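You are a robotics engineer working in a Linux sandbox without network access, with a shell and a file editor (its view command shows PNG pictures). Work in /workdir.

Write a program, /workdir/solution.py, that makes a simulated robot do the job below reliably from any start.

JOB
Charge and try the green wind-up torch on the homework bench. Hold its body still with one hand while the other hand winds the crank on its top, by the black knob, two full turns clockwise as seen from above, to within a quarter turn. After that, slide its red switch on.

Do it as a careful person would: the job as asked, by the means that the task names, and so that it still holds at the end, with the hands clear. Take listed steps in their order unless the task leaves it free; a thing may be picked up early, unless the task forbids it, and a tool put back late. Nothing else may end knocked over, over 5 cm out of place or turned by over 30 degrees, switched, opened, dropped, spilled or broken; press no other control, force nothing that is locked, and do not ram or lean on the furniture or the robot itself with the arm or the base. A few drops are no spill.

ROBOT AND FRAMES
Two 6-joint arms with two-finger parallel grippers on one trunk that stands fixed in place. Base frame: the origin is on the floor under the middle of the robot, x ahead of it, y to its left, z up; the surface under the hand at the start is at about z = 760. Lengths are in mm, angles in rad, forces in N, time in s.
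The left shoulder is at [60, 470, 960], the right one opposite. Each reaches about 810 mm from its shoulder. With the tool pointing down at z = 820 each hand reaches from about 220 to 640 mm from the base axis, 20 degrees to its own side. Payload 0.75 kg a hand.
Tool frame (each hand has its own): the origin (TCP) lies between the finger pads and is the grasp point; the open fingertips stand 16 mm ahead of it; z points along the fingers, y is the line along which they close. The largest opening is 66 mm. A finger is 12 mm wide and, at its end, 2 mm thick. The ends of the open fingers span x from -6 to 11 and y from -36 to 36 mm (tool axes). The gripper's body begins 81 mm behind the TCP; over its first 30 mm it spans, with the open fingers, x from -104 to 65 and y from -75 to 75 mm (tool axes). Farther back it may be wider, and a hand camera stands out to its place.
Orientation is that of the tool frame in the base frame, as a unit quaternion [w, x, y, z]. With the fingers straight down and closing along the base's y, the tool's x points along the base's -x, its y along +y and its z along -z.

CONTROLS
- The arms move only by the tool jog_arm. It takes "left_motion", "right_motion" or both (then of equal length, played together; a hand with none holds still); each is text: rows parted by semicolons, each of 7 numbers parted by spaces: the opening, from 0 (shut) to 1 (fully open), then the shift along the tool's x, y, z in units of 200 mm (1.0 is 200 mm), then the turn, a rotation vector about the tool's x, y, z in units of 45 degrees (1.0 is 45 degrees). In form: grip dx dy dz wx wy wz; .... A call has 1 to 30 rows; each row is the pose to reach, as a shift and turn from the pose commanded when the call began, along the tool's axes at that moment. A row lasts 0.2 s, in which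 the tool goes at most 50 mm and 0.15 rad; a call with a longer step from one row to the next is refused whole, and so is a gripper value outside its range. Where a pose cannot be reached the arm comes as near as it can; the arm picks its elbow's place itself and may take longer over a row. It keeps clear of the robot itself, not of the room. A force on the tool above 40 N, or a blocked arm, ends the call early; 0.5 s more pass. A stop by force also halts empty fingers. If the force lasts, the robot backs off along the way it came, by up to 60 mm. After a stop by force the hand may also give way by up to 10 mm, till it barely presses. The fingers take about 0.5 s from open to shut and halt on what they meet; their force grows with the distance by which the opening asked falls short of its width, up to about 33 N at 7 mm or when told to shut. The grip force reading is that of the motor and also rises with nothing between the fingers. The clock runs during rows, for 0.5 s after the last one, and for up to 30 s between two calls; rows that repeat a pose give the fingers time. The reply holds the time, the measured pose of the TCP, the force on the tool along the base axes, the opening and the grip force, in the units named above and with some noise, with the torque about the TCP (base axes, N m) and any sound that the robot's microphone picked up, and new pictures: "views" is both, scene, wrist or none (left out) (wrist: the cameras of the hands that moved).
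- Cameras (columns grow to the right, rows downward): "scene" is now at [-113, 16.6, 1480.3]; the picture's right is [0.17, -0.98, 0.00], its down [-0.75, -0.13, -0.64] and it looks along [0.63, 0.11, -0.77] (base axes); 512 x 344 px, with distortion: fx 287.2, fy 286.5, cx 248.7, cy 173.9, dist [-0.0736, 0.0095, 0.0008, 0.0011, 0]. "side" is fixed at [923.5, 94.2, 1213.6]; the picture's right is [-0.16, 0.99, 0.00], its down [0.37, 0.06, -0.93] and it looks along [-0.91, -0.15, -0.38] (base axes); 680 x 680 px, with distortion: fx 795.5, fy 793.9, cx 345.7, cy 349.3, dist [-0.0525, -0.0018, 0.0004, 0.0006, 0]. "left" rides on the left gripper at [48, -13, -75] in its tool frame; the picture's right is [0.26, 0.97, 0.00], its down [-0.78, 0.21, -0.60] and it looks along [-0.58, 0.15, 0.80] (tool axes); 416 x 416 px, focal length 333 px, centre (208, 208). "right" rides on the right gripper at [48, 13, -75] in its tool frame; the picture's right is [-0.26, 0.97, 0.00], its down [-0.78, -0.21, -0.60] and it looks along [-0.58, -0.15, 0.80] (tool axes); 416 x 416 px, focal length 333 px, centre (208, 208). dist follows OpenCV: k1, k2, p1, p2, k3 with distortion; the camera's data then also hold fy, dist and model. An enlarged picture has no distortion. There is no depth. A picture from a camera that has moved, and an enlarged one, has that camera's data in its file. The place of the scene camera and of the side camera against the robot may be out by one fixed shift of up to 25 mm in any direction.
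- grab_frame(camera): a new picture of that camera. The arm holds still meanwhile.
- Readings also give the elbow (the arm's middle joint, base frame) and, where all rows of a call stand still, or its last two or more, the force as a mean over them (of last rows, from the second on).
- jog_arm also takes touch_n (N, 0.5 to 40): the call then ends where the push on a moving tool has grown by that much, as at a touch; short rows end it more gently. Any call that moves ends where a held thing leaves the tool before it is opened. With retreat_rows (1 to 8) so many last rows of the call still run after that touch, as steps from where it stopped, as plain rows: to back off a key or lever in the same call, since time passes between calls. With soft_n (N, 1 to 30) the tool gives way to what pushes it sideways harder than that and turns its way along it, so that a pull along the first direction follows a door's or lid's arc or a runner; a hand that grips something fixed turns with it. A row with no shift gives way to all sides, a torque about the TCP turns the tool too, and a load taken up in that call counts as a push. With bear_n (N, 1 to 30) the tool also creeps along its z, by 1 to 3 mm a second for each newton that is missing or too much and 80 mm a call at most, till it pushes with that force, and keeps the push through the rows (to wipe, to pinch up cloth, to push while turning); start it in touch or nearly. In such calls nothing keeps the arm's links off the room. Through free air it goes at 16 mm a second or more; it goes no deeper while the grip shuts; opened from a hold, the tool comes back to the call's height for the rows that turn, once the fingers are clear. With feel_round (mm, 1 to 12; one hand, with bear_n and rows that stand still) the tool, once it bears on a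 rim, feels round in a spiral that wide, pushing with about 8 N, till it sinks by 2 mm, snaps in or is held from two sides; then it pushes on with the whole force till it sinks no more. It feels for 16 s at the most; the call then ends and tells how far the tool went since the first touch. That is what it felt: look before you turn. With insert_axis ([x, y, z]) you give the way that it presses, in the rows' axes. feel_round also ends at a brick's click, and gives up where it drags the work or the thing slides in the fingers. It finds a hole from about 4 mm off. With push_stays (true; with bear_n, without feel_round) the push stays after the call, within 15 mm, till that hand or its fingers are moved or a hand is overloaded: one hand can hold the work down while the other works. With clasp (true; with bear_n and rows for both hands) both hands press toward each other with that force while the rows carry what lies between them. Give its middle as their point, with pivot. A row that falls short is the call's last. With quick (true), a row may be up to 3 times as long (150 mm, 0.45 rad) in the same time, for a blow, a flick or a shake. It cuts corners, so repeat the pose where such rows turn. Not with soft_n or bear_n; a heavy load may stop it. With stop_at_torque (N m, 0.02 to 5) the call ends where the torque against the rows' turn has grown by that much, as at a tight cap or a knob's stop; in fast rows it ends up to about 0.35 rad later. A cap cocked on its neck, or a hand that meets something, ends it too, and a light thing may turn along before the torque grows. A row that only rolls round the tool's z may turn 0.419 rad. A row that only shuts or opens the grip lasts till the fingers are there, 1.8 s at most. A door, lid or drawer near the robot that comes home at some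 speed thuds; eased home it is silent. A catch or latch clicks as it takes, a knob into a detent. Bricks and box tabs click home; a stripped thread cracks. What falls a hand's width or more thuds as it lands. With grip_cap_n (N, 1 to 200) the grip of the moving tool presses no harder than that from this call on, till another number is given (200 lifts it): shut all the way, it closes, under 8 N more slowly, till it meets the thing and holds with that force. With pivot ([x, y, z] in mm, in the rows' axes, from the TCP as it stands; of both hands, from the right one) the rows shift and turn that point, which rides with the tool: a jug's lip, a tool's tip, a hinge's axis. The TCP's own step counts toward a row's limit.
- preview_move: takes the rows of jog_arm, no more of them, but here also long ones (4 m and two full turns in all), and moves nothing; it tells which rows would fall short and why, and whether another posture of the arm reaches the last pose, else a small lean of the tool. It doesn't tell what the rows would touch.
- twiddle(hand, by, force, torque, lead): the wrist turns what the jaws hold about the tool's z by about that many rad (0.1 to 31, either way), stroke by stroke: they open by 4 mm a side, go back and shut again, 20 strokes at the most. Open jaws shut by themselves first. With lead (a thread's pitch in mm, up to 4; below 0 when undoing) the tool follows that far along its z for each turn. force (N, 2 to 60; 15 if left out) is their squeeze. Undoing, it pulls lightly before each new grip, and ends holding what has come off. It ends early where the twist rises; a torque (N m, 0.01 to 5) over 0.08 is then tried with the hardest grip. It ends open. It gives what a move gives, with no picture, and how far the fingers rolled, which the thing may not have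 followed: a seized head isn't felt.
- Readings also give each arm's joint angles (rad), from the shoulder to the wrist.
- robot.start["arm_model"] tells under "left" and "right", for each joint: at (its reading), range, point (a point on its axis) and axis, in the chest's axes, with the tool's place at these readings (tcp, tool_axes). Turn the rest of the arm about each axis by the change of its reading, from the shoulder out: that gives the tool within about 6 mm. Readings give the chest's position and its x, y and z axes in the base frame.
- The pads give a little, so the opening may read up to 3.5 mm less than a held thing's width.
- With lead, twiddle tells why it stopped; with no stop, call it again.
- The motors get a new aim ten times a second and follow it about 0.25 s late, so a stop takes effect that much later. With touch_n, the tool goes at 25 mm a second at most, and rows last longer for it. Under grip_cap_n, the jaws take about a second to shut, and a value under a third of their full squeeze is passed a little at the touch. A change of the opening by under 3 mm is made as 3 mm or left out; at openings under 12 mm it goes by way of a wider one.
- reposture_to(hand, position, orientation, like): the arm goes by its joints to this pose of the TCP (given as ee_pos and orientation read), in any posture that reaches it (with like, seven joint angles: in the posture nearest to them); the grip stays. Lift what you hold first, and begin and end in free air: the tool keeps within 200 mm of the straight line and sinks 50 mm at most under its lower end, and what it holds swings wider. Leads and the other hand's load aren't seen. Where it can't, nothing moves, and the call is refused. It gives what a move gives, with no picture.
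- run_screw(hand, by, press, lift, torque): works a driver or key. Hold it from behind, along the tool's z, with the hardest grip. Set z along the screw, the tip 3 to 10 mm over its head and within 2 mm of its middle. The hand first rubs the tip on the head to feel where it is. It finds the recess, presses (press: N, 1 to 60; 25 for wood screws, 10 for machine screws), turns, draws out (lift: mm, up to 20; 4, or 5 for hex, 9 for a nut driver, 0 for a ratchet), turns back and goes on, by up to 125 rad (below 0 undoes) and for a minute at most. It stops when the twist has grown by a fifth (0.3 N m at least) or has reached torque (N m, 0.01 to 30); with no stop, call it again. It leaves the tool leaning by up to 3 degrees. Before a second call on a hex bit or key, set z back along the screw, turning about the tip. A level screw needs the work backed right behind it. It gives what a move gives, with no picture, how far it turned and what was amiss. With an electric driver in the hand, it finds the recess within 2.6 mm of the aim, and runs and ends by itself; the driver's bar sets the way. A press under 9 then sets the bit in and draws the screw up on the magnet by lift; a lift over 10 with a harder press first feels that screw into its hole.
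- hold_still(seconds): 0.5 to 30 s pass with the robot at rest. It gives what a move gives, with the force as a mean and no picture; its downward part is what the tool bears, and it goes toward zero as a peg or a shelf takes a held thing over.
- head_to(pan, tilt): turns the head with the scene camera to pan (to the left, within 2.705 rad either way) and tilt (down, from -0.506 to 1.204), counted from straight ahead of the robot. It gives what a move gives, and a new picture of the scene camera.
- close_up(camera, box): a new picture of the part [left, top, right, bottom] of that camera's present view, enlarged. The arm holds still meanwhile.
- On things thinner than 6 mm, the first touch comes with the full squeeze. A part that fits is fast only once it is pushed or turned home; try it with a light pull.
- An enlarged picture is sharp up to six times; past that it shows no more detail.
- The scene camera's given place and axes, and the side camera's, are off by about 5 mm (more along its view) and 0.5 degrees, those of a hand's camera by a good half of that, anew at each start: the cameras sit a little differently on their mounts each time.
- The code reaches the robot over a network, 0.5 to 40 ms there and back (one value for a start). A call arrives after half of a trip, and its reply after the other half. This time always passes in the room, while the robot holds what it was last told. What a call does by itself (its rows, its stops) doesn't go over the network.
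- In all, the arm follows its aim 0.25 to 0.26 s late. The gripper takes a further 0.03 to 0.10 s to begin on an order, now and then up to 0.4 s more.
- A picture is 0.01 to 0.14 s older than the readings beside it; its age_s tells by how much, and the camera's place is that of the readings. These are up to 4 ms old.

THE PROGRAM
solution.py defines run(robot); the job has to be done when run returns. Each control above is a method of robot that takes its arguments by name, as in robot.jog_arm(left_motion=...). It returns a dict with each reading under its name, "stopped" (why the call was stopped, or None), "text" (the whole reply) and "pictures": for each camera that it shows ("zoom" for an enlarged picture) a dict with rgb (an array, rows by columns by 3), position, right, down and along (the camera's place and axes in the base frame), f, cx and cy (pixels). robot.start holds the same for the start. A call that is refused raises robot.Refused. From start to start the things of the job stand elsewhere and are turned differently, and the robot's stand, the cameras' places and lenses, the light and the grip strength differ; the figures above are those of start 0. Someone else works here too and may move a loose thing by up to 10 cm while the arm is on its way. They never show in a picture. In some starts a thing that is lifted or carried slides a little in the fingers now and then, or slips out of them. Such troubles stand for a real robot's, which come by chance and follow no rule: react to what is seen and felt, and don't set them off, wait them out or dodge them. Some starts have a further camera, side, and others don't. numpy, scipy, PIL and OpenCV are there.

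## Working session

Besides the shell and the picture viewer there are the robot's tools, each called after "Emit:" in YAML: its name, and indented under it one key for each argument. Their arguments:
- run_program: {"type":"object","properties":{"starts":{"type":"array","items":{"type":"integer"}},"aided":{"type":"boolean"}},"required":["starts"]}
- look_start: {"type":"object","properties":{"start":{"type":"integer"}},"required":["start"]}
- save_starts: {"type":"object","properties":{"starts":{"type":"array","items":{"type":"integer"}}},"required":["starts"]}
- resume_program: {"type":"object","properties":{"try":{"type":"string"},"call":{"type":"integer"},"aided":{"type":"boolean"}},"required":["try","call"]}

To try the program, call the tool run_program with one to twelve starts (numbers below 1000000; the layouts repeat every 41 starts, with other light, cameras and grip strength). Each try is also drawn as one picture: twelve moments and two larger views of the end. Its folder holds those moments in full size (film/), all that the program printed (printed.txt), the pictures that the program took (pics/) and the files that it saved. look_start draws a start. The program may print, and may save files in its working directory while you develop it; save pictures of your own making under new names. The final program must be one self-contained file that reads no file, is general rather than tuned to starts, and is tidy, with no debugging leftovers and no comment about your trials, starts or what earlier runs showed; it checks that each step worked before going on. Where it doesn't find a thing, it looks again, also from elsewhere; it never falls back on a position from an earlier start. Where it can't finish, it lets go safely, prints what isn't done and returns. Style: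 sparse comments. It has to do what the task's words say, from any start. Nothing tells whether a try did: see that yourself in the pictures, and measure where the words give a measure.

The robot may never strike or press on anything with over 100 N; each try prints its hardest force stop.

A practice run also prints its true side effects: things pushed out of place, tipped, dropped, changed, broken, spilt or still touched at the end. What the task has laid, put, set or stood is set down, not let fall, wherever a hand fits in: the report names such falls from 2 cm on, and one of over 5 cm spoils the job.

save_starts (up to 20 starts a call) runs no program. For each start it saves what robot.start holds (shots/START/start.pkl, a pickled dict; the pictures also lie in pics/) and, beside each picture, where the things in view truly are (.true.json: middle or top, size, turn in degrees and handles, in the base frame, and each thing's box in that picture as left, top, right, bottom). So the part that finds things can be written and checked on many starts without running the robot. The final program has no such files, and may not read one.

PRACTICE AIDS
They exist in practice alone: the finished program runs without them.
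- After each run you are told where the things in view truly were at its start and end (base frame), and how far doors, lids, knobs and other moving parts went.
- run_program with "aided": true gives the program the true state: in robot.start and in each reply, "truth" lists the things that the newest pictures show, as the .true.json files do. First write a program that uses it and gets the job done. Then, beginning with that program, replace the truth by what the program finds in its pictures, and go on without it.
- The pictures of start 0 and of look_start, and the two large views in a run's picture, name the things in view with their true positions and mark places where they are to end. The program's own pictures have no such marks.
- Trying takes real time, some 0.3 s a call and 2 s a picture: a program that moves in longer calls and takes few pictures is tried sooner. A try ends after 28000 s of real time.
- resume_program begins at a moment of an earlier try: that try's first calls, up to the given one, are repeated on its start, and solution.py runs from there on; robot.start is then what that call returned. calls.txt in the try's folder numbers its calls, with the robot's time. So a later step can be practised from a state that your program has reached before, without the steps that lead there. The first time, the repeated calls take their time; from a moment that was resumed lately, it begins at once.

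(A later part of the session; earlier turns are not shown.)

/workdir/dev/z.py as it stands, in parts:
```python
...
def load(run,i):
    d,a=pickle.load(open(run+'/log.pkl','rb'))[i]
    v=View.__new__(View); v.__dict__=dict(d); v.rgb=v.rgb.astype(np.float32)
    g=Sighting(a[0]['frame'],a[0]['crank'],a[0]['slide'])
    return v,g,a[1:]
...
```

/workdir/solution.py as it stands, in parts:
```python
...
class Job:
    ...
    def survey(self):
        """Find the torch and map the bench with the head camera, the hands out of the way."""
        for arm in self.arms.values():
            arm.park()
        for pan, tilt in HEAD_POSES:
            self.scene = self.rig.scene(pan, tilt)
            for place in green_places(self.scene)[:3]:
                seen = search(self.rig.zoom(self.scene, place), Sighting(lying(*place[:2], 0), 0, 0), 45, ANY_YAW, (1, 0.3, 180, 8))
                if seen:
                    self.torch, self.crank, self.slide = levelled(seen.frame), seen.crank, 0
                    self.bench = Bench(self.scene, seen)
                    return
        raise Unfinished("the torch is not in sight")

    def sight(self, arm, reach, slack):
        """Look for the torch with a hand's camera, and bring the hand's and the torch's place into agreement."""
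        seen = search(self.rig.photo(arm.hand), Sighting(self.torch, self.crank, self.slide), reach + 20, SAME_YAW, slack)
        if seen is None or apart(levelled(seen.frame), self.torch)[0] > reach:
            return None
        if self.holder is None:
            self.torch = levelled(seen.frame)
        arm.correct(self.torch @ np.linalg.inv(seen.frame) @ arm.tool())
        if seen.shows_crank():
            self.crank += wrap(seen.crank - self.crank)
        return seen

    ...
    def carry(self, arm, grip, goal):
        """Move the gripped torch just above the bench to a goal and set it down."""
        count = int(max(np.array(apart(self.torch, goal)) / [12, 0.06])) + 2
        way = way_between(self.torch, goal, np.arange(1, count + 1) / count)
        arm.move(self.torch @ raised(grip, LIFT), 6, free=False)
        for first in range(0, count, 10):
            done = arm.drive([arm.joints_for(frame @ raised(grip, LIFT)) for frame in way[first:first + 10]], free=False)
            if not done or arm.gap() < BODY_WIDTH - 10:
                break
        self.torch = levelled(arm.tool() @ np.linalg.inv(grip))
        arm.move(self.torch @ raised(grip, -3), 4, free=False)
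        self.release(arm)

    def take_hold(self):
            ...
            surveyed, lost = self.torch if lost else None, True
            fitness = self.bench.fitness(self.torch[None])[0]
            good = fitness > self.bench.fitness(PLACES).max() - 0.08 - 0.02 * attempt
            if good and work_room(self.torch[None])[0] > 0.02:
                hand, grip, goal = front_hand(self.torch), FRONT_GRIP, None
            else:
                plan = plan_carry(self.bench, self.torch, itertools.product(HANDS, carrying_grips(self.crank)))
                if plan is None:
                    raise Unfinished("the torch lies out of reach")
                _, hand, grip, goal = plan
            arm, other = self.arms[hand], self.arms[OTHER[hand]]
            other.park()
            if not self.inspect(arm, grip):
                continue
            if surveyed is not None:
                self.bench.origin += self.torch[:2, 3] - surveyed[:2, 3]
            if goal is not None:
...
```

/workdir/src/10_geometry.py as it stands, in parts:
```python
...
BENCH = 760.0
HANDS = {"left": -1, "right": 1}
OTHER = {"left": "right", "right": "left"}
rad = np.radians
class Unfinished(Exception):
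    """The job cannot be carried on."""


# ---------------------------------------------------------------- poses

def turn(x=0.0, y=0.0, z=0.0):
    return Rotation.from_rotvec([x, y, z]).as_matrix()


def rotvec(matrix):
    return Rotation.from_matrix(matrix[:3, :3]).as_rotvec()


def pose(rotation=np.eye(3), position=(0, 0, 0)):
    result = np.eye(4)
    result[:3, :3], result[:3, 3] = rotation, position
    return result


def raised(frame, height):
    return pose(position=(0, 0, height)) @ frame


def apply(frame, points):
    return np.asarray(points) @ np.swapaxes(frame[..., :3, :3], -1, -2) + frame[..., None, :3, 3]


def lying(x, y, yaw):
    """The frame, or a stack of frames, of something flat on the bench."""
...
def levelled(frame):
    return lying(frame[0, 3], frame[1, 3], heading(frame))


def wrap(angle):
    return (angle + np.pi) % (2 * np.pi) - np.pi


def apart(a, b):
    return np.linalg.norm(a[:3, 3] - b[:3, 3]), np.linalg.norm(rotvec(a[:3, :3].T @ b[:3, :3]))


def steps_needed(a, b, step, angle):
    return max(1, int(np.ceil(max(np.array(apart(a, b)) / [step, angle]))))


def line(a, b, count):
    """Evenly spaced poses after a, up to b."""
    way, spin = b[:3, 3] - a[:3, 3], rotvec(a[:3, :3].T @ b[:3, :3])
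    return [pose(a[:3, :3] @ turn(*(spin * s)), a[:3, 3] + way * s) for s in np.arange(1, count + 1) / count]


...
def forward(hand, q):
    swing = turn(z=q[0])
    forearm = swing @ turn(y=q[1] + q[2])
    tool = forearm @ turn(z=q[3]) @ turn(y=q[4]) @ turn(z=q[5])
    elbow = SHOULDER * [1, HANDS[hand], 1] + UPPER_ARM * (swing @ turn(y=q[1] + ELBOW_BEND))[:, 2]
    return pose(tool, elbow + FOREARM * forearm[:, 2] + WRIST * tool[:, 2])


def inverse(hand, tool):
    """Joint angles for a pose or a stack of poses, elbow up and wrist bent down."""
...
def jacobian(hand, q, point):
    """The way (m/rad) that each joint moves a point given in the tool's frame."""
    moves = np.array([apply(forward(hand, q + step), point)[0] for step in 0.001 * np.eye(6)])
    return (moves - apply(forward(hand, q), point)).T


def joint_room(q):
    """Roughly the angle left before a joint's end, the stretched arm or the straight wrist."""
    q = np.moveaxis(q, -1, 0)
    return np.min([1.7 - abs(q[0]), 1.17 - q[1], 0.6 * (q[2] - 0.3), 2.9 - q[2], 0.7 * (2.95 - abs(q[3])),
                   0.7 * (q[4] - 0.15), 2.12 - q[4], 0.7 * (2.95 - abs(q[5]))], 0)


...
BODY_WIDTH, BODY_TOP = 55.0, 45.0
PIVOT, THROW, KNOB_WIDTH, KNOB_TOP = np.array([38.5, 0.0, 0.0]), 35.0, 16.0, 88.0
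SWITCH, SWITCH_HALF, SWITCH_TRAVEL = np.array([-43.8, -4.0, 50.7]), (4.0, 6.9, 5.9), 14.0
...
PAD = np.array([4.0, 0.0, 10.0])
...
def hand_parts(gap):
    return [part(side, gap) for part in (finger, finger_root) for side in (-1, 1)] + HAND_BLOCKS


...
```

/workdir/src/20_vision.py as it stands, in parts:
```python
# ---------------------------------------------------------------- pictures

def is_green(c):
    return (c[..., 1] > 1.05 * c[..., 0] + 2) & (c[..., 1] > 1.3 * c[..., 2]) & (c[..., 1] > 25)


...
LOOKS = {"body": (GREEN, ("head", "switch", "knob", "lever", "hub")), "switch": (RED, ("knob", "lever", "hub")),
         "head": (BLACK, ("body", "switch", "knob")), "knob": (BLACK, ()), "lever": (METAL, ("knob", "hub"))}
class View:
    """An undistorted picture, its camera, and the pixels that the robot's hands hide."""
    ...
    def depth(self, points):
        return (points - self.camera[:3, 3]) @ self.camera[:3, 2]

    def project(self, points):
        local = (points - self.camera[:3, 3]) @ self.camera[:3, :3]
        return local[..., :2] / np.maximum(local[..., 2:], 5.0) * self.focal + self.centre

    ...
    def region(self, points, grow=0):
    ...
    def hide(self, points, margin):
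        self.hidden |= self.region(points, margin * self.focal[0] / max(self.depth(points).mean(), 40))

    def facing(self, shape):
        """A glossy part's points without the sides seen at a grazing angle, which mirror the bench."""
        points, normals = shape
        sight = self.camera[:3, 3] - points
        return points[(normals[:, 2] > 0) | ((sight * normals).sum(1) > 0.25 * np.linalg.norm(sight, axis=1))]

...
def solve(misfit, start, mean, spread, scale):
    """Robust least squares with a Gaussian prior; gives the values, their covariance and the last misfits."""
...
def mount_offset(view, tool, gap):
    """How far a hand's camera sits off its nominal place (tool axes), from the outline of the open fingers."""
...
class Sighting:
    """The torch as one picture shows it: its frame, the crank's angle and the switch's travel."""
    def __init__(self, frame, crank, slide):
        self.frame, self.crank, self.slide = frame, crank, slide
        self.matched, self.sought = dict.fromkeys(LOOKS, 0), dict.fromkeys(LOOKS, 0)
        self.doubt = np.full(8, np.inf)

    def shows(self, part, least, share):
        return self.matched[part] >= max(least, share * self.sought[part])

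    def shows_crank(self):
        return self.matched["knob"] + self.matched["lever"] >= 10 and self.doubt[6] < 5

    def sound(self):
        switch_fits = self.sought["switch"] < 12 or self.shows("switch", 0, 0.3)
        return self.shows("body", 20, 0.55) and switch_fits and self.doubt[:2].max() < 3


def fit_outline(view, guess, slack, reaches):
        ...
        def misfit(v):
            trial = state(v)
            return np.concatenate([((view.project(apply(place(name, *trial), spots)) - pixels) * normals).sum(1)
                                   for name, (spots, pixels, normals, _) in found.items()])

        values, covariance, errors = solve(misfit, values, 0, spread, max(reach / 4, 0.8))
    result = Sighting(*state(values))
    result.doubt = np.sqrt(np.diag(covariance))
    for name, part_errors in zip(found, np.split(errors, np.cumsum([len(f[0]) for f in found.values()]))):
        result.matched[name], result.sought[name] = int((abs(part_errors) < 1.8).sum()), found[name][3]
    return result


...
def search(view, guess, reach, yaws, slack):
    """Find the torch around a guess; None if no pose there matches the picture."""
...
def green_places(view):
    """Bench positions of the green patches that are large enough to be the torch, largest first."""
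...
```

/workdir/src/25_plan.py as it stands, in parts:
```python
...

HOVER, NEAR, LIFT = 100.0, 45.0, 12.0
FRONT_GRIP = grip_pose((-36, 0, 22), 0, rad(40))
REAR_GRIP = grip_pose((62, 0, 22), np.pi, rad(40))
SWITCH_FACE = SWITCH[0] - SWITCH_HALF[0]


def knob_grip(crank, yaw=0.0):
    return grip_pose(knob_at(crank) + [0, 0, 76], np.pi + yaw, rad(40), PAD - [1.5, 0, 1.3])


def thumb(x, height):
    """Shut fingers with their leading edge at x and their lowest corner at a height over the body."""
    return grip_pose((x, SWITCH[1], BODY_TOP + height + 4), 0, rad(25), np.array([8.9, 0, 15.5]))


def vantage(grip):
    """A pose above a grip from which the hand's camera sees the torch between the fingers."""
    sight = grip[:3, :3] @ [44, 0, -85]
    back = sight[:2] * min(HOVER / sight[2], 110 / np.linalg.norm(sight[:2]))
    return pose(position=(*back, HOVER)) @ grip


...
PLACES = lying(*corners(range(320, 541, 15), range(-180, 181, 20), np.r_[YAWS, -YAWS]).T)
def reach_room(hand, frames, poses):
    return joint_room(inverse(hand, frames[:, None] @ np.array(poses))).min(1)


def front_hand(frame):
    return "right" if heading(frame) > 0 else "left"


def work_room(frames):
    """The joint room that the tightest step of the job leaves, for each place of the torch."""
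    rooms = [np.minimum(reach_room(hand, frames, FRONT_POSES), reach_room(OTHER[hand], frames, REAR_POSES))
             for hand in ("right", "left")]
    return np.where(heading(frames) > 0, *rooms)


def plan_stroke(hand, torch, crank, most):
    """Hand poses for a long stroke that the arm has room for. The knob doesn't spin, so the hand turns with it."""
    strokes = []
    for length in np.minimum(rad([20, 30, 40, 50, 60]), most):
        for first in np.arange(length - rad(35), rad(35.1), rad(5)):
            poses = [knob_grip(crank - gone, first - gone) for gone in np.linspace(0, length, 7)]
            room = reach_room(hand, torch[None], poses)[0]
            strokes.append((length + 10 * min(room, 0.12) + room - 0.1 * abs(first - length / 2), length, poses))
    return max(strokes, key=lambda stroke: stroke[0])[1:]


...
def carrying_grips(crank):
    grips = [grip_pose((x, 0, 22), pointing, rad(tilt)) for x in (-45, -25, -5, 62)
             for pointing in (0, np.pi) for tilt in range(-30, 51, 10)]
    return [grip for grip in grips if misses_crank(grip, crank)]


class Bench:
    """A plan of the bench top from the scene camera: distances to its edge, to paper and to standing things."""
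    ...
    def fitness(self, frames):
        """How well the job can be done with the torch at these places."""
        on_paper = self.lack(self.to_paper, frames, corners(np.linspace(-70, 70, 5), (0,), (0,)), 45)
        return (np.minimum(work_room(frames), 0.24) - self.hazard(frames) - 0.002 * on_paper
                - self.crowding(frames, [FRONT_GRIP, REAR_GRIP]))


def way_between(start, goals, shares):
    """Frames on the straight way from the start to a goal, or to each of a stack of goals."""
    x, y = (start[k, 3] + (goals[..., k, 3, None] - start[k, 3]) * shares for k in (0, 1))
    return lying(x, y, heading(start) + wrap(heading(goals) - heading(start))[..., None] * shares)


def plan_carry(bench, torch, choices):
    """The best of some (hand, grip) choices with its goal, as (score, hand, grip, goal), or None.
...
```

```bash
cd /workdir && cp -r src /tmp/src_v15 && python3 - <<'E'
import re
def sub(path, old, new, count=1):
    s=open(path).read(); assert s.count(old)>=1, (path, old); open(path,'w').write(s.replace(old,new,count))
g='src/10_geometry.py'
sub(g,'''    """The job cannot be carried on."""
''','''    """The job cannot be carried on."""


class Setback(Exception):
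    """A step has failed in a way that letting go and starting afresh may mend."""
''')
sub(g,'0.6 * (q[2] - 0.3)','0.4 * (q[2] - 0.55)')

v='src/20_vision.py'
sub(v,'''        self.doubt = np.full(8, np.inf)
''','''        self.doubt = np.full(8, np.inf)
        self.green_inside, self.green_around = 0.0, 1.0
''')
sub(v,'''        switch_fits = self.sought["switch"] < 12 or self.shows("switch", 0, 0.3)
        return self.shows("body", 20, 0.55) and switch_fits and self.doubt[:2].max() < 3
''','''        switch_fits = self.sought["switch"] < 12 or self.shows("switch", 0, 0.3)
        colour_fits = self.green_inside > 0.7 and self.green_around < 0.15
        return self.shows("body", 18, 0.35) and switch_fits and colour_fits and self.doubt[:2].max() < 2
''')
sub(v,'''    for name, part_errors in zip(found, np.split(errors, np.cumsum([len(f[0]) for f in found.values()]))):
        result.matched[name], result.sought[name] = int((abs(part_errors) < 1.8).sum()), found[name][3]
    return result
''','''    close = abs(errors) < max(1.8, 0.7 * view.focal[0] / view.depth(anchor))
    for name, hits in zip(found, np.split(close, np.cumsum([len(f[0]) for f in found.values()]))):
        result.matched[name], result.sought[name] = int(hits.sum()), found[name][3]
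    bare = ~np.any([view.hidden] + [regions[other] for other in LOOKS["body"][1]], 0)
    inside = bare & view.region(view.facing(parts["body"]))
    around = bare & view.region(parts["body"][0], 9) & ~view.region(parts["body"][0], 3)
    result.green_inside, result.green_around = (is_green(view.rgb[m]).sum() / max(m.sum(), 1) for m in (inside, around))
    return result
''')

p='src/25_plan.py'
sub(p,'HOVER, NEAR, LIFT = 100.0, 45.0, 12.0','HOVER, LIFT = 100.0, 12.0')
sub(p,'''    return joint_room(inverse(hand, frames[:, None] @ np.array(poses))).min(1)
''','''    """The least joint room over some poses on the torch, going on from the first, for each place of the torch."""
    angles = inverse(hand, frames[:, None] @ np.array(poses))
    return joint_room(angles[:, :1] + wrap(angles - angles[:, :1])).min(1)
''')
sub(p,'''    for length in np.minimum(rad([20, 30, 40, 50, 60]), most):
        for first in np.arange(length - rad(35), rad(35.1), rad(5)):
            poses = [knob_grip(crank - gone, first - gone) for gone in np.linspace(0, length, 7)]
            room = reach_room(hand, torch[None], poses)[0]
            strokes.append((length + 10 * min(room, 0.12) + room - 0.1 * abs(first - length / 2), length, poses))
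    return max(strokes, key=lambda stroke: stroke[0])[1:]
''','''    for length in np.unique(np.minimum(rad([20, 30, 40, 50, 60]), most)):
        for first in np.arange(length - rad(35), rad(35.1), rad(5)):
            poses = [knob_grip(crank - gone, first - gone) for gone in np.linspace(0, length, 7)]
            room = reach_room(hand, torch[None], [knob_grip(crank)] + poses)[0]
            strokes.append((length + 8 * min(room, 0.18) + room - 0.1 * abs(first - length / 2), poses))
    return max(strokes, key=lambda stroke: stroke[0])[1]


def crank_under(grip):
    """The crank angle that brings the knob to a hand's pads."""
    x, y, _ = apply(grip, KNOB_PAD)[0] - PIVOT
    return np.arctan2(y, x)
''')
sub(p,'''SWITCH_FACE = SWITCH[0] - SWITCH_HALF[0]
''','''KNOB_PAD = PAD - [1.5, 0, 1.3]
SWITCH_FACE = SWITCH[0] - SWITCH_HALF[0]
''')
sub(p,'rad(40), PAD - [1.5, 0, 1.3])','rad(40), KNOB_PAD)')
E
cat > src/30_arms.py <<'E'
# ---------------------------------------------------------------- arms

# Joint reading minus command while a joint turns up (first row) or down; refined as the arm moves.
LAG = np.array([[-3, -12, -9, -4, -2, -8], [3, 32, 10, 4, 9, 8]]) / 1000
LAG_RANGE = np.array([10, 22, 16, 16, 16, 16]) / 1000
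STIFFNESS = np.array([180, 190, 245, 100, 100, 50])  # N m/rad
DOWN = np.array([0.0, 0.0, -1.0])


class Rig:
    """The robot with its newest readings."""

    def __init__(self, robot):
        self.robot, self.reading = robot, robot.start
        self.arms = {hand: Arm(self, hand) for hand in HANDS}

    def send(self, paths):
        """Command poses as they are, for one arm or both together; False if the robot stopped short."""
        legs = [list(zip([arm.aim] + aims, aims)) for arm, aims in paths.items()]
        counts = np.max([[steps_needed(a, b, 45, 0.14) for a, b in leg] for leg in legs], 0)
        poses = [[p for (a, b), count in zip(leg, counts) for p in line(a, b, count)] for leg in legs]
        for first in range(0, counts.sum(), 30):
            batch = {arm: aims[first:first + 30] for arm, aims in zip(paths, poses)}
            self.reading = self.robot.jog_arm(**{arm.hand + "_motion": arm.rows(aims) for arm, aims in batch.items()})
            for arm, aims in batch.items():
                arm.aim = aims[-1]
            if self.reading["stopped"]:
                # A stop sets the commands of both arms to where they are.
                for arm in self.arms.values():
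                    arm.aim, arm.pushing = arm.read(), np.zeros(6)
            if self.reading["stopped"] or "out of reach" in self.reading["text"]:
                return False
        return True

    def view(self, picture, camera):
        """A picture with its camera where it really is and the hands blanked out."""
        view = View(picture)
        if camera in self.arms:
            arm = self.arms[camera]
            view.camera = arm.tool() @ pose(position=arm.mount) @ np.linalg.inv(arm.read()) @ view.camera
        for hand, arm in self.arms.items():
            parts = hand_parts(arm.gap())
            for points in parts[:4] if hand == camera else parts:
                view.hide(apply(arm.tool(), points), 0.8 if hand == camera else 4)
        return view

    def picture(self, camera):
        return self.robot.grab_frame(camera=camera)["pictures"][camera]

    def scene(self, pan, tilt):
        self.reading = self.robot.head_to(pan=pan, tilt=tilt)
        return self.view(self.reading["pictures"]["scene"], "scene")

    def zoom(self, scene, place):
        half = np.array([60, 40])
        middle = np.clip(scene.project(place), half, np.array(scene.hidden.shape[::-1]) - half)
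        box = [int(value) for value in np.r_[middle - half, middle + half]]
        return self.view(self.robot.close_up(camera="scene", box=box)["pictures"]["zoom"], "scene")


class Arm:
    """One arm. The poses that it takes and gives are where the fingers really are, as far as is known."""

    def __init__(self, rig, hand):
        self.rig, self.hand = rig, hand
        self.aim, self.opening = self.read(), 1.0
        self.lag, self.way = LAG.copy(), np.zeros(6)
        self.pushing, self.stance = np.zeros(6), None
        self.bias, self.twist, self.offset, self.mount = np.zeros(6), np.eye(3), np.zeros(3), np.zeros(3)

    # ---- where the hand is

    def read(self):
        w, x, y, z = self.rig.reading[self.hand + "_orientation"]
        return pose(Rotation.from_quat([x, y, z, w]).as_matrix(), self.rig.reading[self.hand + "_ee_pos"])

    def gap(self):
        return self.rig.reading[self.hand + "_finger_gap"]

    def joints(self):
        return inverse(self.hand, self.read())

    def tool(self):
        model = forward(self.hand, self.joints() + self.bias)
        return pose(self.twist @ model[:3, :3], model[:3, 3] + self.offset)

    def joints_for(self, tool):
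        return inverse(self.hand, pose(self.twist.T @ tool[:3, :3], tool[:3, 3] - self.offset)) - self.bias

    def correct(self, tool):
        """Note where the hand really is."""
        model = forward(self.hand, self.joints() + self.bias)
        self.twist, self.offset = tool[:3, :3] @ model[:3, :3].T, tool[:3, 3] - model[:3, 3]

    def calibrate(self, samples):
        """Find the errors of the joint readings from pairs of readings and real poses."""
        def misfit(values):
            models = [forward(self.hand, angles + rad(values[:6])) for angles, _ in samples]
            return np.ravel([np.r_[model[:3, 3] + values[6:] - real[:3, 3], 60 * rotvec(model @ np.linalg.inv(real))]
                             for model, (_, real) in zip(models, samples)])

        tool = self.tool()
        self.bias = rad(solve(misfit, np.zeros(9), 0, np.array([3] + [1.5] * 5 + [50] * 3), 1.5)[0][:6])
        self.correct(tool)

    # ---- commands

    def rows(self, aims):
        steps = np.linalg.inv(self.aim) @ np.array(aims)
        rows = [np.r_[self.opening, step[:3, 3] / 200, rotvec(step) / rad(45)] for step in steps]
        return "; ".join(" ".join(f"{value:.5f}" for value in row) for row in rows)

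    def lead(self, angles, force, point=PAD):
        """How far the joints' commands must lie ahead to exert a force at a point given in the tool's frame."""
        return force @ jacobian(self.hand, angles, point) / STIFFNESS

    def commands(self, path, leads):
        """The poses to command for a path of joint angles, each joint led by its friction and its load."""
        now, command = self.joints(), inverse(self.hand, self.aim) - self.pushing
        self.way, aims = np.zeros(6), []
        for angles, self.pushing in zip(path, leads):
            moving = abs(angles - now) > 0.0015
            self.way = np.where(moving, np.sign(angles - now), self.way)
            now = np.where(moving, angles, now)
            command = np.where(self.way == 0, command, angles - np.where(self.way > 0, *self.lag))
            aims.append(forward(self.hand, command + self.pushing))
        return aims

    def slack(self):
        """The pose to command for staying here with every joint midway in its friction."""
        self.stance, self.pushing = self.joints() - self.lag.mean(0), np.zeros(6)
        return forward(self.hand, self.stance)

    def brace(self, down, force=np.zeros(3), point=PAD):
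        """The pose to command for staying where the arm went slack, bearing down and exerting a further force."""
        self.pushing = self.lead(self.stance, down * DOWN) + self.lead(self.stance, force, point)
        return forward(self.hand, self.stance + self.pushing)

    # ---- moves

    def drive(self, path, learn=True):
        """Follow joint angles; in free air, learn the friction from how the joints trail."""
        done = self.rig.send({self: self.commands(path, np.zeros((len(path), 6)))})
        if done and learn:
            trailing = np.clip(self.joints() - inverse(self.hand, self.aim), LAG - LAG_RANGE, LAG + LAG_RANGE)
            self.lag = np.where([self.way > 0, self.way < 0], trailing, self.lag)
        return done

    def limber(self):
        """Sway every joint both ways, in free air, to learn its friction and where its command lies."""
        middle, trailing = self.joints(), []
        sway = np.array([0.015, -0.03, 0.04, 0.03, -0.03, -0.03])
        for angles in (middle + sway, middle):
            if not self.drive([angles] * 2, learn=False):
                return
            trailing.append(self.joints() - inverse(self.hand, self.aim))
        measured = np.where([sway > 0, sway < 0], *trailing)
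        excess = (measured - np.clip(measured, LAG - LAG_RANGE, LAG + LAG_RANGE)).sum(0)
        self.aim = forward(self.hand, inverse(self.hand, self.aim) + excess)
        self.lag = np.clip(measured - excess, LAG - LAG_RANGE, LAG + LAG_RANGE)

    def swing(self, target):
        """Go to a pose joint by joint, through free air."""
        start, end = self.joints(), self.joints_for(target)
        count = int(np.ceil(max(abs(end - start) * [14, 14, 14, 9, 9, 9]))) + 3
        shares = (1 - np.cos(np.pi * np.arange(1, count + 1) / count)) / 2
        return self.drive([start + (end - start) * share for share in shares], learn=False)

    def move(self, target, step=12.0, learn=True):
        path = line(self.tool(), target, steps_needed(self.tool(), target, step, step / 200))
        return self.drive([self.joints_for(p) for p in path], learn)

    def settle(self, target, tolerance=1.5):
        """Take up what friction left over; gives the distance that remains."""
        for _ in range(3):
            distance, angle = apart(self.tool(), target)
            if distance < tolerance and angle < 0.02 or not self.drive([self.joints_for(target)] * 2):
                break
        return apart(self.tool(), target)[0]

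    def grip(self, gap):
        self.opening = gap / 66
        self.rig.send({self: [self.aim] * 3})
        return self.gap()

    def rise(self, height):
        """Go straight up until the fingers are about so high over the bench."""
        for _ in range(2):
            lacking = BENCH + height - self.tool()[2, 3]
            if lacking > 8:
                self.move(raised(self.tool(), lacking), 15)

    def park(self):
        place = pose(turn(y=np.pi), (300, -380 * HANDS[self.hand], 1080))
        for _ in range(2):
            if apart(self.tool(), place)[0] > 70:
                self.rise(130)
                self.swing(place)


E
cat > src/40_job.py <<'E'
# ---------------------------------------------------------------- the job

ANY_YAW, SAME_YAW = rad(np.arange(0, 360, 10)), rad(np.arange(-20, 21, 10))
HEAD_POSES = [(0.0, 0.85), (-0.5, 0.8), (0.5, 0.8), (0.0, 0.6), (0.0, 1.05), (-1.0, 0.85), (1.0, 0.85)]
# How far off the torch may be in height, tilt, crank angle and switch travel, at a first look and at later ones.
FIRST_LOOK, NEAR_LOOK, CRANK_LOOK, SWITCH_LOOK = (8, 3, 8, 0.5), (3, 1, 4, 0.5), (3, 1, 40, 0.5), (4, 2, 4, 8)
WINDING, WINDING_SLACK, STROKE = rad(732), rad(8), rad(60)
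ABOVE_KNOB = 40.0
HOLD_DOWN, CRANK_FORCE, SWITCH_FORCES = 20.0, 20.0, (9.0, 18.0, 27.0)


class Job:
    def __init__(self, robot):
        self.rig = Rig(robot)
        self.arms = self.rig.arms
        self.bench = self.torch = self.crank = self.crank_goal = None
        self.slide = 0.0
        self.holder = self.held = None

    def wound(self):
        return self.crank_goal is not None and self.crank < self.crank_goal + WINDING_SLACK

    def left_to_do(self):
        return "the switch is not on" if self.wound() else "the crank is not wound two turns and the switch is not on"

    def do(self):
        self.find_cameras()
        for attempts_left in range(5, -1, -1):
            try:
                front, rear = self.take_hold()
                if not self.wound():
                    self.wind(rear)
                self.change_hands(front, rear)
                return self.switch_on(front)
            except Setback:
                if not attempts_left:
                    raise
                self.let_go()

    # ---- looking

    def find_cameras(self):
        for hand, arm in self.arms.items():
            offset = mount_offset(View(self.rig.robot.start["pictures"][hand]), arm.read(), arm.gap())
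            arm.park()
            if offset is None:
                offset = mount_offset(View(self.rig.picture(hand)), arm.read(), arm.gap())
            if offset is not None:
                arm.mount = offset

    def note_crank(self, angle):
        self.crank = angle if self.crank is None else self.crank + wrap(angle - self.crank)

    def survey(self):
        """Find the torch and map the bench with the head camera, the hands out of the way."""
        for arm in self.arms.values():
            arm.park()
        for pan, tilt in HEAD_POSES:
            scene = self.rig.scene(pan, tilt)
            for place in green_places(scene)[:3]:
                guess = Sighting(lying(*place[:2], 0), 0, self.slide)
                seen = search(self.rig.zoom(scene, place), guess, 45, ANY_YAW, (1, 0.3, 180, 8))
                if seen:
                    self.torch, self.bench = levelled(seen.frame), Bench(scene, seen)
                    self.note_crank(seen.crank)
                    return
        raise Unfinished("the torch is not in sight")

    def sight(self, arm, reach=12, slack=NEAR_LOOK):
        """Look for the torch with a hand's camera, and bring the hand's and the torch's place into agreement."""
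        view = self.rig.view(self.rig.picture(arm.hand), arm.hand)
        seen = search(view, Sighting(self.torch, self.crank, self.slide), reach + 20, SAME_YAW, slack)
        if seen is None or apart(levelled(seen.frame), self.torch)[0] > reach:
            return None
        if self.holder is None:
            self.torch = levelled(seen.frame)
        arm.correct(self.torch @ np.linalg.inv(seen.frame) @ arm.tool())
        if seen.shows_crank():
            self.note_crank(seen.crank)
        return seen

    def inspect(self, arm, grip):
        """Bring a hand over a grip and find the torch from there, or else from a little higher."""
        arm.rise(110)
        arm.swing(self.torch @ vantage(grip))
        arm.limber()
        seen = self.sight(arm, 45, FIRST_LOOK)
        if seen is None and self.holder is not None:
            arm.move(self.torch @ raised(vantage(grip), 30))
            seen = self.sight(arm, 45, FIRST_LOOK)
        return seen

    # ---- gripping

    def grasp(self, arm, grip, slant=0.0):
        """Lower the open hand and grip the body; False if the torch is no longer there or something is in the way."""
        for height in (80, 38):
            hover = pose(position=(slant * height, 0, height)) @ grip
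            arm.move(self.torch @ hover)
            if not self.sight(arm):
                break
            arm.settle(self.torch @ hover, 3)
        else:
            if arm.move(self.torch @ grip, 8) and arm.settle(self.torch @ grip, 2) < 6:
                arm.grip(0)
                if self.has_body(arm):
                    return True
        self.release(arm)
        return False

    @staticmethod
    def has_body(arm):
        return abs(arm.gap() - BODY_WIDTH + 1) < 4

    def hold_down(self, arm):
        self.holder = arm
        self.sight(arm)
        self.rig.send({arm: [arm.slack(), arm.brace(HOLD_DOWN / 2), arm.brace(HOLD_DOWN)]})
        self.held = np.linalg.inv(arm.tool()) @ self.torch

    def follow_holder(self):
        if not self.has_body(self.holder):
            raise Setback("the torch slipped from the holding hand")
        self.torch = levelled(self.holder.tool() @ self.held)

    def release(self, arm):
        if arm.opening < 1:
            self.rig.send({arm: [arm.slack()]})
            arm.grip(66)
        if self.holder is arm:
            self.holder = None
        arm.rise(110)

    def let_go(self):
        for arm in sorted(self.arms.values(), key=lambda arm: arm is self.holder):
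            self.release(arm)
            arm.park()

    def carry(self, arm, grip, goal):
        """Move the gripped torch just above the bench to a goal and set it down."""
        count = steps_needed(self.torch, goal, 12, 0.06) + 1
        way = way_between(self.torch, goal, np.arange(1, count + 1) / count)
        lifted = raised(grip, LIFT)
        arm.move(self.torch @ lifted, 6)
        arm.settle(self.torch @ lifted, 5)
        for first in range(0, count, 8):
            done = arm.drive([arm.joints_for(frame @ lifted) for frame in way[first:first + 8]], learn=False)
            if not (done and self.has_body(arm)):
                break
        self.torch = levelled(arm.tool() @ np.linalg.inv(grip))
        arm.move(self.torch @ raised(grip, -3), 4, learn=False)
        self.release(arm)

    def choose_grip(self, leeway):
        """The hand and grip to use now, and where to carry the torch first if the hands lack room where it lies."""
        here = self.torch[None]
        if self.bench.fitness(here)[0] > self.bench.fitness(PLACES).max() - leeway and work_room(here)[0] > 0.02:
            return front_hand(self.torch), FRONT_GRIP, None
        plan = plan_carry(self.bench, self.torch, itertools.product(HANDS, carrying_grips(self.crank)))
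        if plan is None:
            raise Unfinished("the torch lies out of reach")
        return plan[1:]

    def take_hold(self):
        """Have one hand hold the front of the body, at a place where both hands can work; gives both arms."""
        surveyed = False
        for attempt in range(10):
            if attempt == 0 or not found:
                self.survey()
                surveyed = True
            hand, grip, goal = self.choose_grip(0.06 + 0.02 * attempt)
            arm, other, expected = self.arms[hand], self.arms[OTHER[hand]], self.torch
            other.park()
            found = self.inspect(arm, grip)
            if found and surveyed:
                # The hand's camera places the torch better than the head's; the map shifts with it.
                self.bench.origin += self.torch[:2, 3] - expected[:2, 3]
                surveyed = False
                if goal is not None:
                    goal = (plan_carry(self.bench, self.torch, [(hand, grip)]) or [goal])[-1]
            found = found and self.grasp(arm, grip)
            if found and goal is None:
                self.hold_down(arm)
                return arm, other
            if found:
                self.carry(arm, grip, goal)
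        raise Unfinished("the torch could not be taken hold of")

    def change_hands(self, front, rear):
        self.release(rear)
        if not (self.inspect(rear, REAR_GRIP) and self.grasp(rear, REAR_GRIP, slant=0.25)):
            raise Setback("the torch could not be gripped at its crank end")
        self.hold_down(rear)
        self.release(front)

    # ---- working on the held torch

    def labour(self, arm, poses, forces):
        """Drive a hand against expected forces, all in the torch's frame, while the holder takes up the reaction."""
        poses, forces = self.torch @ np.array(poses), np.array(forces) @ self.torch[:3, :3].T
        path = [arm.joints_for(p) for p in poses]
        spots = apply(np.linalg.inv(self.holder.tool()) @ poses, PAD)[:, 0]
        done = self.rig.send({arm: arm.commands(path, [arm.lead(q, force) for q, force in zip(path, forces)]),
                              self.holder: [self.holder.brace(HOLD_DOWN, -f, spot) for f, spot in zip(forces, spots)]})
        self.follow_holder()
        return done

    def ease(self, arm):
        self.rig.send({arm: [arm.slack()], self.holder: [self.holder.brace(HOLD_DOWN)]})
        self.follow_holder()

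    def on_torch(self, arm):
        return np.linalg.inv(self.torch) @ arm.tool()

    def rehearse(self, arm):
        """Calibrate the arm by pictures from both ends of two strokes, made in the air above the crank."""
        samples = []
        for crank in (self.crank - np.pi, self.crank):
            poses = plan_stroke(arm.hand, self.torch, crank, STROKE)
            for grip in (poses[-1], poses[0]):
                arm.move(self.torch @ raised(grip, ABOVE_KNOB + 5), 20)
                if self.sight(arm, 20):
                    samples.append((arm.joints(), arm.tool()))
        if len(samples) > 2:
            arm.calibrate(samples)

    def find_knob(self, arm, around):
        """Turn the open hand for the next stroke, around the knob or above it, and see where the crank stands."""
        grip = plan_stroke(arm.hand, self.torch, self.crank, STROKE)[0]
        arm.move(self.torch @ raised(grip, 3 if around else ABOVE_KNOB), 25)
        seen = self.sight(arm, 15, CRANK_LOOK)
        return seen and seen.shows_crank()

    def stroke(self, arm, around, force):
        """Grip the knob and wind it on with a force; gives how far the hand fell short, or None if it missed the knob."""
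        poses = plan_stroke(arm.hand, self.torch, self.crank, self.crank - self.crank_goal)
        if not around:
            arm.move(self.torch @ raised(poses[0], ABOVE_KNOB), 20)
            arm.settle(self.torch @ raised(poses[0], ABOVE_KNOB), 3)
        arm.move(self.torch @ poses[0], 25 if around else 8)
        if arm.settle(self.torch @ poses[0], 2) > 5:
            return None
        self.ease(arm)
        short = None
        if abs(arm.grip(0) - KNOB_WIDTH + 1) < 3:
            angles = np.array([crank_under(p) for p in poses[1:]])
            self.labour(arm, poses[1:], force * np.c_[np.sin(angles), -np.cos(angles), 0 * angles])
            self.note_crank(crank_under(self.on_torch(arm)))
            short = THROW * wrap(self.crank - angles[-1])
            self.ease(arm)
        arm.grip(50)
        return short

    def wind(self, arm):
        if not self.inspect(arm, raised(REAR_GRIP, 20)):
            raise Setback("the winding hand's camera does not find the torch")
        self.rehearse(arm)
        force, around, failures = 4.0, False, 0
        while failures < 5:
            before = self.crank
            if self.find_knob(arm, around):
                if self.crank_goal is None:
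                    self.crank_goal = self.crank - WINDING
                if self.wound():
                    return
                before, short = self.crank, self.stroke(arm, around, force)
                around = short is not None
                if around:
                    force = np.clip(force + 0.35 * np.clip(short, -8, 8), 0, CRANK_FORCE)
            else:
                around = False
            failures = 0 if before - self.crank > rad(5) else failures + (1 if not around else 0.5)
            if not around:
                arm.rise(KNOB_TOP + ABOVE_KNOB - 7)
        raise Setback("the crank does not turn on")

    def push_switch(self, arm, most):
        """Push the switch along, harder only while it doesn't give, up to its end or a greatest force."""
        force, travel = 0.0, -np.inf
        for _ in range(20):
            before, travel = travel, self.on_torch(arm)[0, 3] - thumb(SWITCH_FACE, 0)[0, 3]
            if travel - before < 2:
                if force >= most or before > SWITCH_TRAVEL - 0.5:
                    break
                force += 3
            if travel > SWITCH_TRAVEL + 5:
                break
            poses = [thumb(SWITCH_FACE + travel + step, 0) for step in (2.5, 5)]
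            if not self.labour(arm, poses, [(force, 0, 0)] * 2):
                break
        self.ease(arm)

    def switch_on(self, arm):
        start = thumb(SWITCH_FACE - 8, 0)
        for most in SWITCH_FORCES + (None,):
            arm.move(self.torch @ raised(start, 50))
            seen = self.sight(arm, 20, SWITCH_LOOK)
            if not (seen and seen.shows("switch", 8, 0.4)):
                raise Setback("the switch is not in sight")
            self.slide = np.clip(seen.slide, 0, SWITCH_TRAVEL)
            if self.slide > SWITCH_TRAVEL - 1:
                return
            if most is None:
                raise Setback("the switch does not slide")
            arm.grip(3)
            arm.move(self.torch @ raised(start, 20), 8)
            arm.settle(self.torch @ raised(start, 20), 2)
            arm.move(self.torch @ start, 4, learn=False)
            self.push_switch(arm, most)
            arm.move(self.torch @ raised(start, 30), 8)
            arm.grip(66)


def run(robot):
    job = Job(robot)
    try:
        job.do()
    except (Unfinished, Setback, robot.Refused) as reason:
        print(f"Not done: {job.left_to_do()} ({reason}).")
    job.let_go()
E
cat dev/tp.py
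```

```text
import sys; sys.path.insert(0,'/workdir/dev')
from tv import *
def show(b,torch,plan,T):
    im=np.zeros(b.to_edge.shape+(3,),np.uint8); im[b.to_edge>0]=(120,170,210); im[b.to_paper==0]=255; im[b.to_things==0]=(0,0,120)
    im=cv2.resize(im,None,fx=2,fy=2,interpolation=cv2.INTER_NEAREST)
    def poly(F,P,c): cv2.polylines(im,[cv2.convexHull(np.round((apply(F,P)[:,:2]-b.origin)/2.5).astype(np.int32))],True,c,1)
    poly(torch,BODY_DOTS,(0,120,0)); poly(torch,HEAD_DOTS,(0,0,0))
    if plan:
        poly(plan[3],BODY_DOTS,(255,0,0)); poly(plan[3],HEAD_DOTS,(0,0,0))
        for p in hand_parts(66): poly(torch@plan[2],p,(255,0,255))
    return np.ascontiguousarray(im.transpose(1,0,2)[::-1,::-1][60:,60:-60])
if __name__=='__main__':
  ims=[]; G=carrying_grips(rad(-90)); print(len(G))
  for i in range(41):
    s=pickle.load(open(f'shots/{i}/start.pkl','rb')); t0=time.time()
    T={t['name']:t for t in json.load(open(f'shots/{i}/pics/000_scene.true.json'))['things']}
    v=View(s['pictures']['scene']); pl=green_places(v); f=rough_frames(v,pl[0],40,ALL,0)[0]
    f=rough_frames(v,f[:3,3],15,heading(f)+rad(np.arange(-8,9,2)),0)[0]
    b=Bench(v,Sighting(f,rad(-90),0)); d=np.array(T['wind-up torch']['centre'][:2])-f[:2,3]; b.origin+=d; f[:2,3]+=d
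    plan=plan_carry(b,f,[(h,g) for h in HANDS for g in G])
    j=int((0-b.origin[1])/5); edge=b.origin[0]+5*np.argmax(b.to_edge[j]>0)
    ra=T.get('reading award',{}).get('centre',[np.nan])[0]
    if plan: g=plan[2]; print(i,f[:2,3],round(np.degrees(heading(f))),'edge %.0f (%.0f)'%(edge,ra-105),'here %.2f'%b.fitness(f[None])[0],'score %.2f'%plan[0],plan[1],'x %.0f'%apply(g,PAD)[0,0],'tilt %.0f cam %d'%(np.degrees(np.arcsin(g[2,0])),np.sign(g[0,0])),plan[3][:2,3],round(np.degrees(heading(plan[3]))),'fit %.2f room %.2f'%(b.fitness(plan[3][None])[0],work_room(plan[3][None])[0]),'%.1fs'%(time.time()-t0))
    else: print(i,None)
    im=show(b,f,plan,T); cv2.putText(im,str(i),(5,20),0,.7,(0,255,0),2); ims.append(im)
  mont(ims,'dev/m.png',6,330)
```

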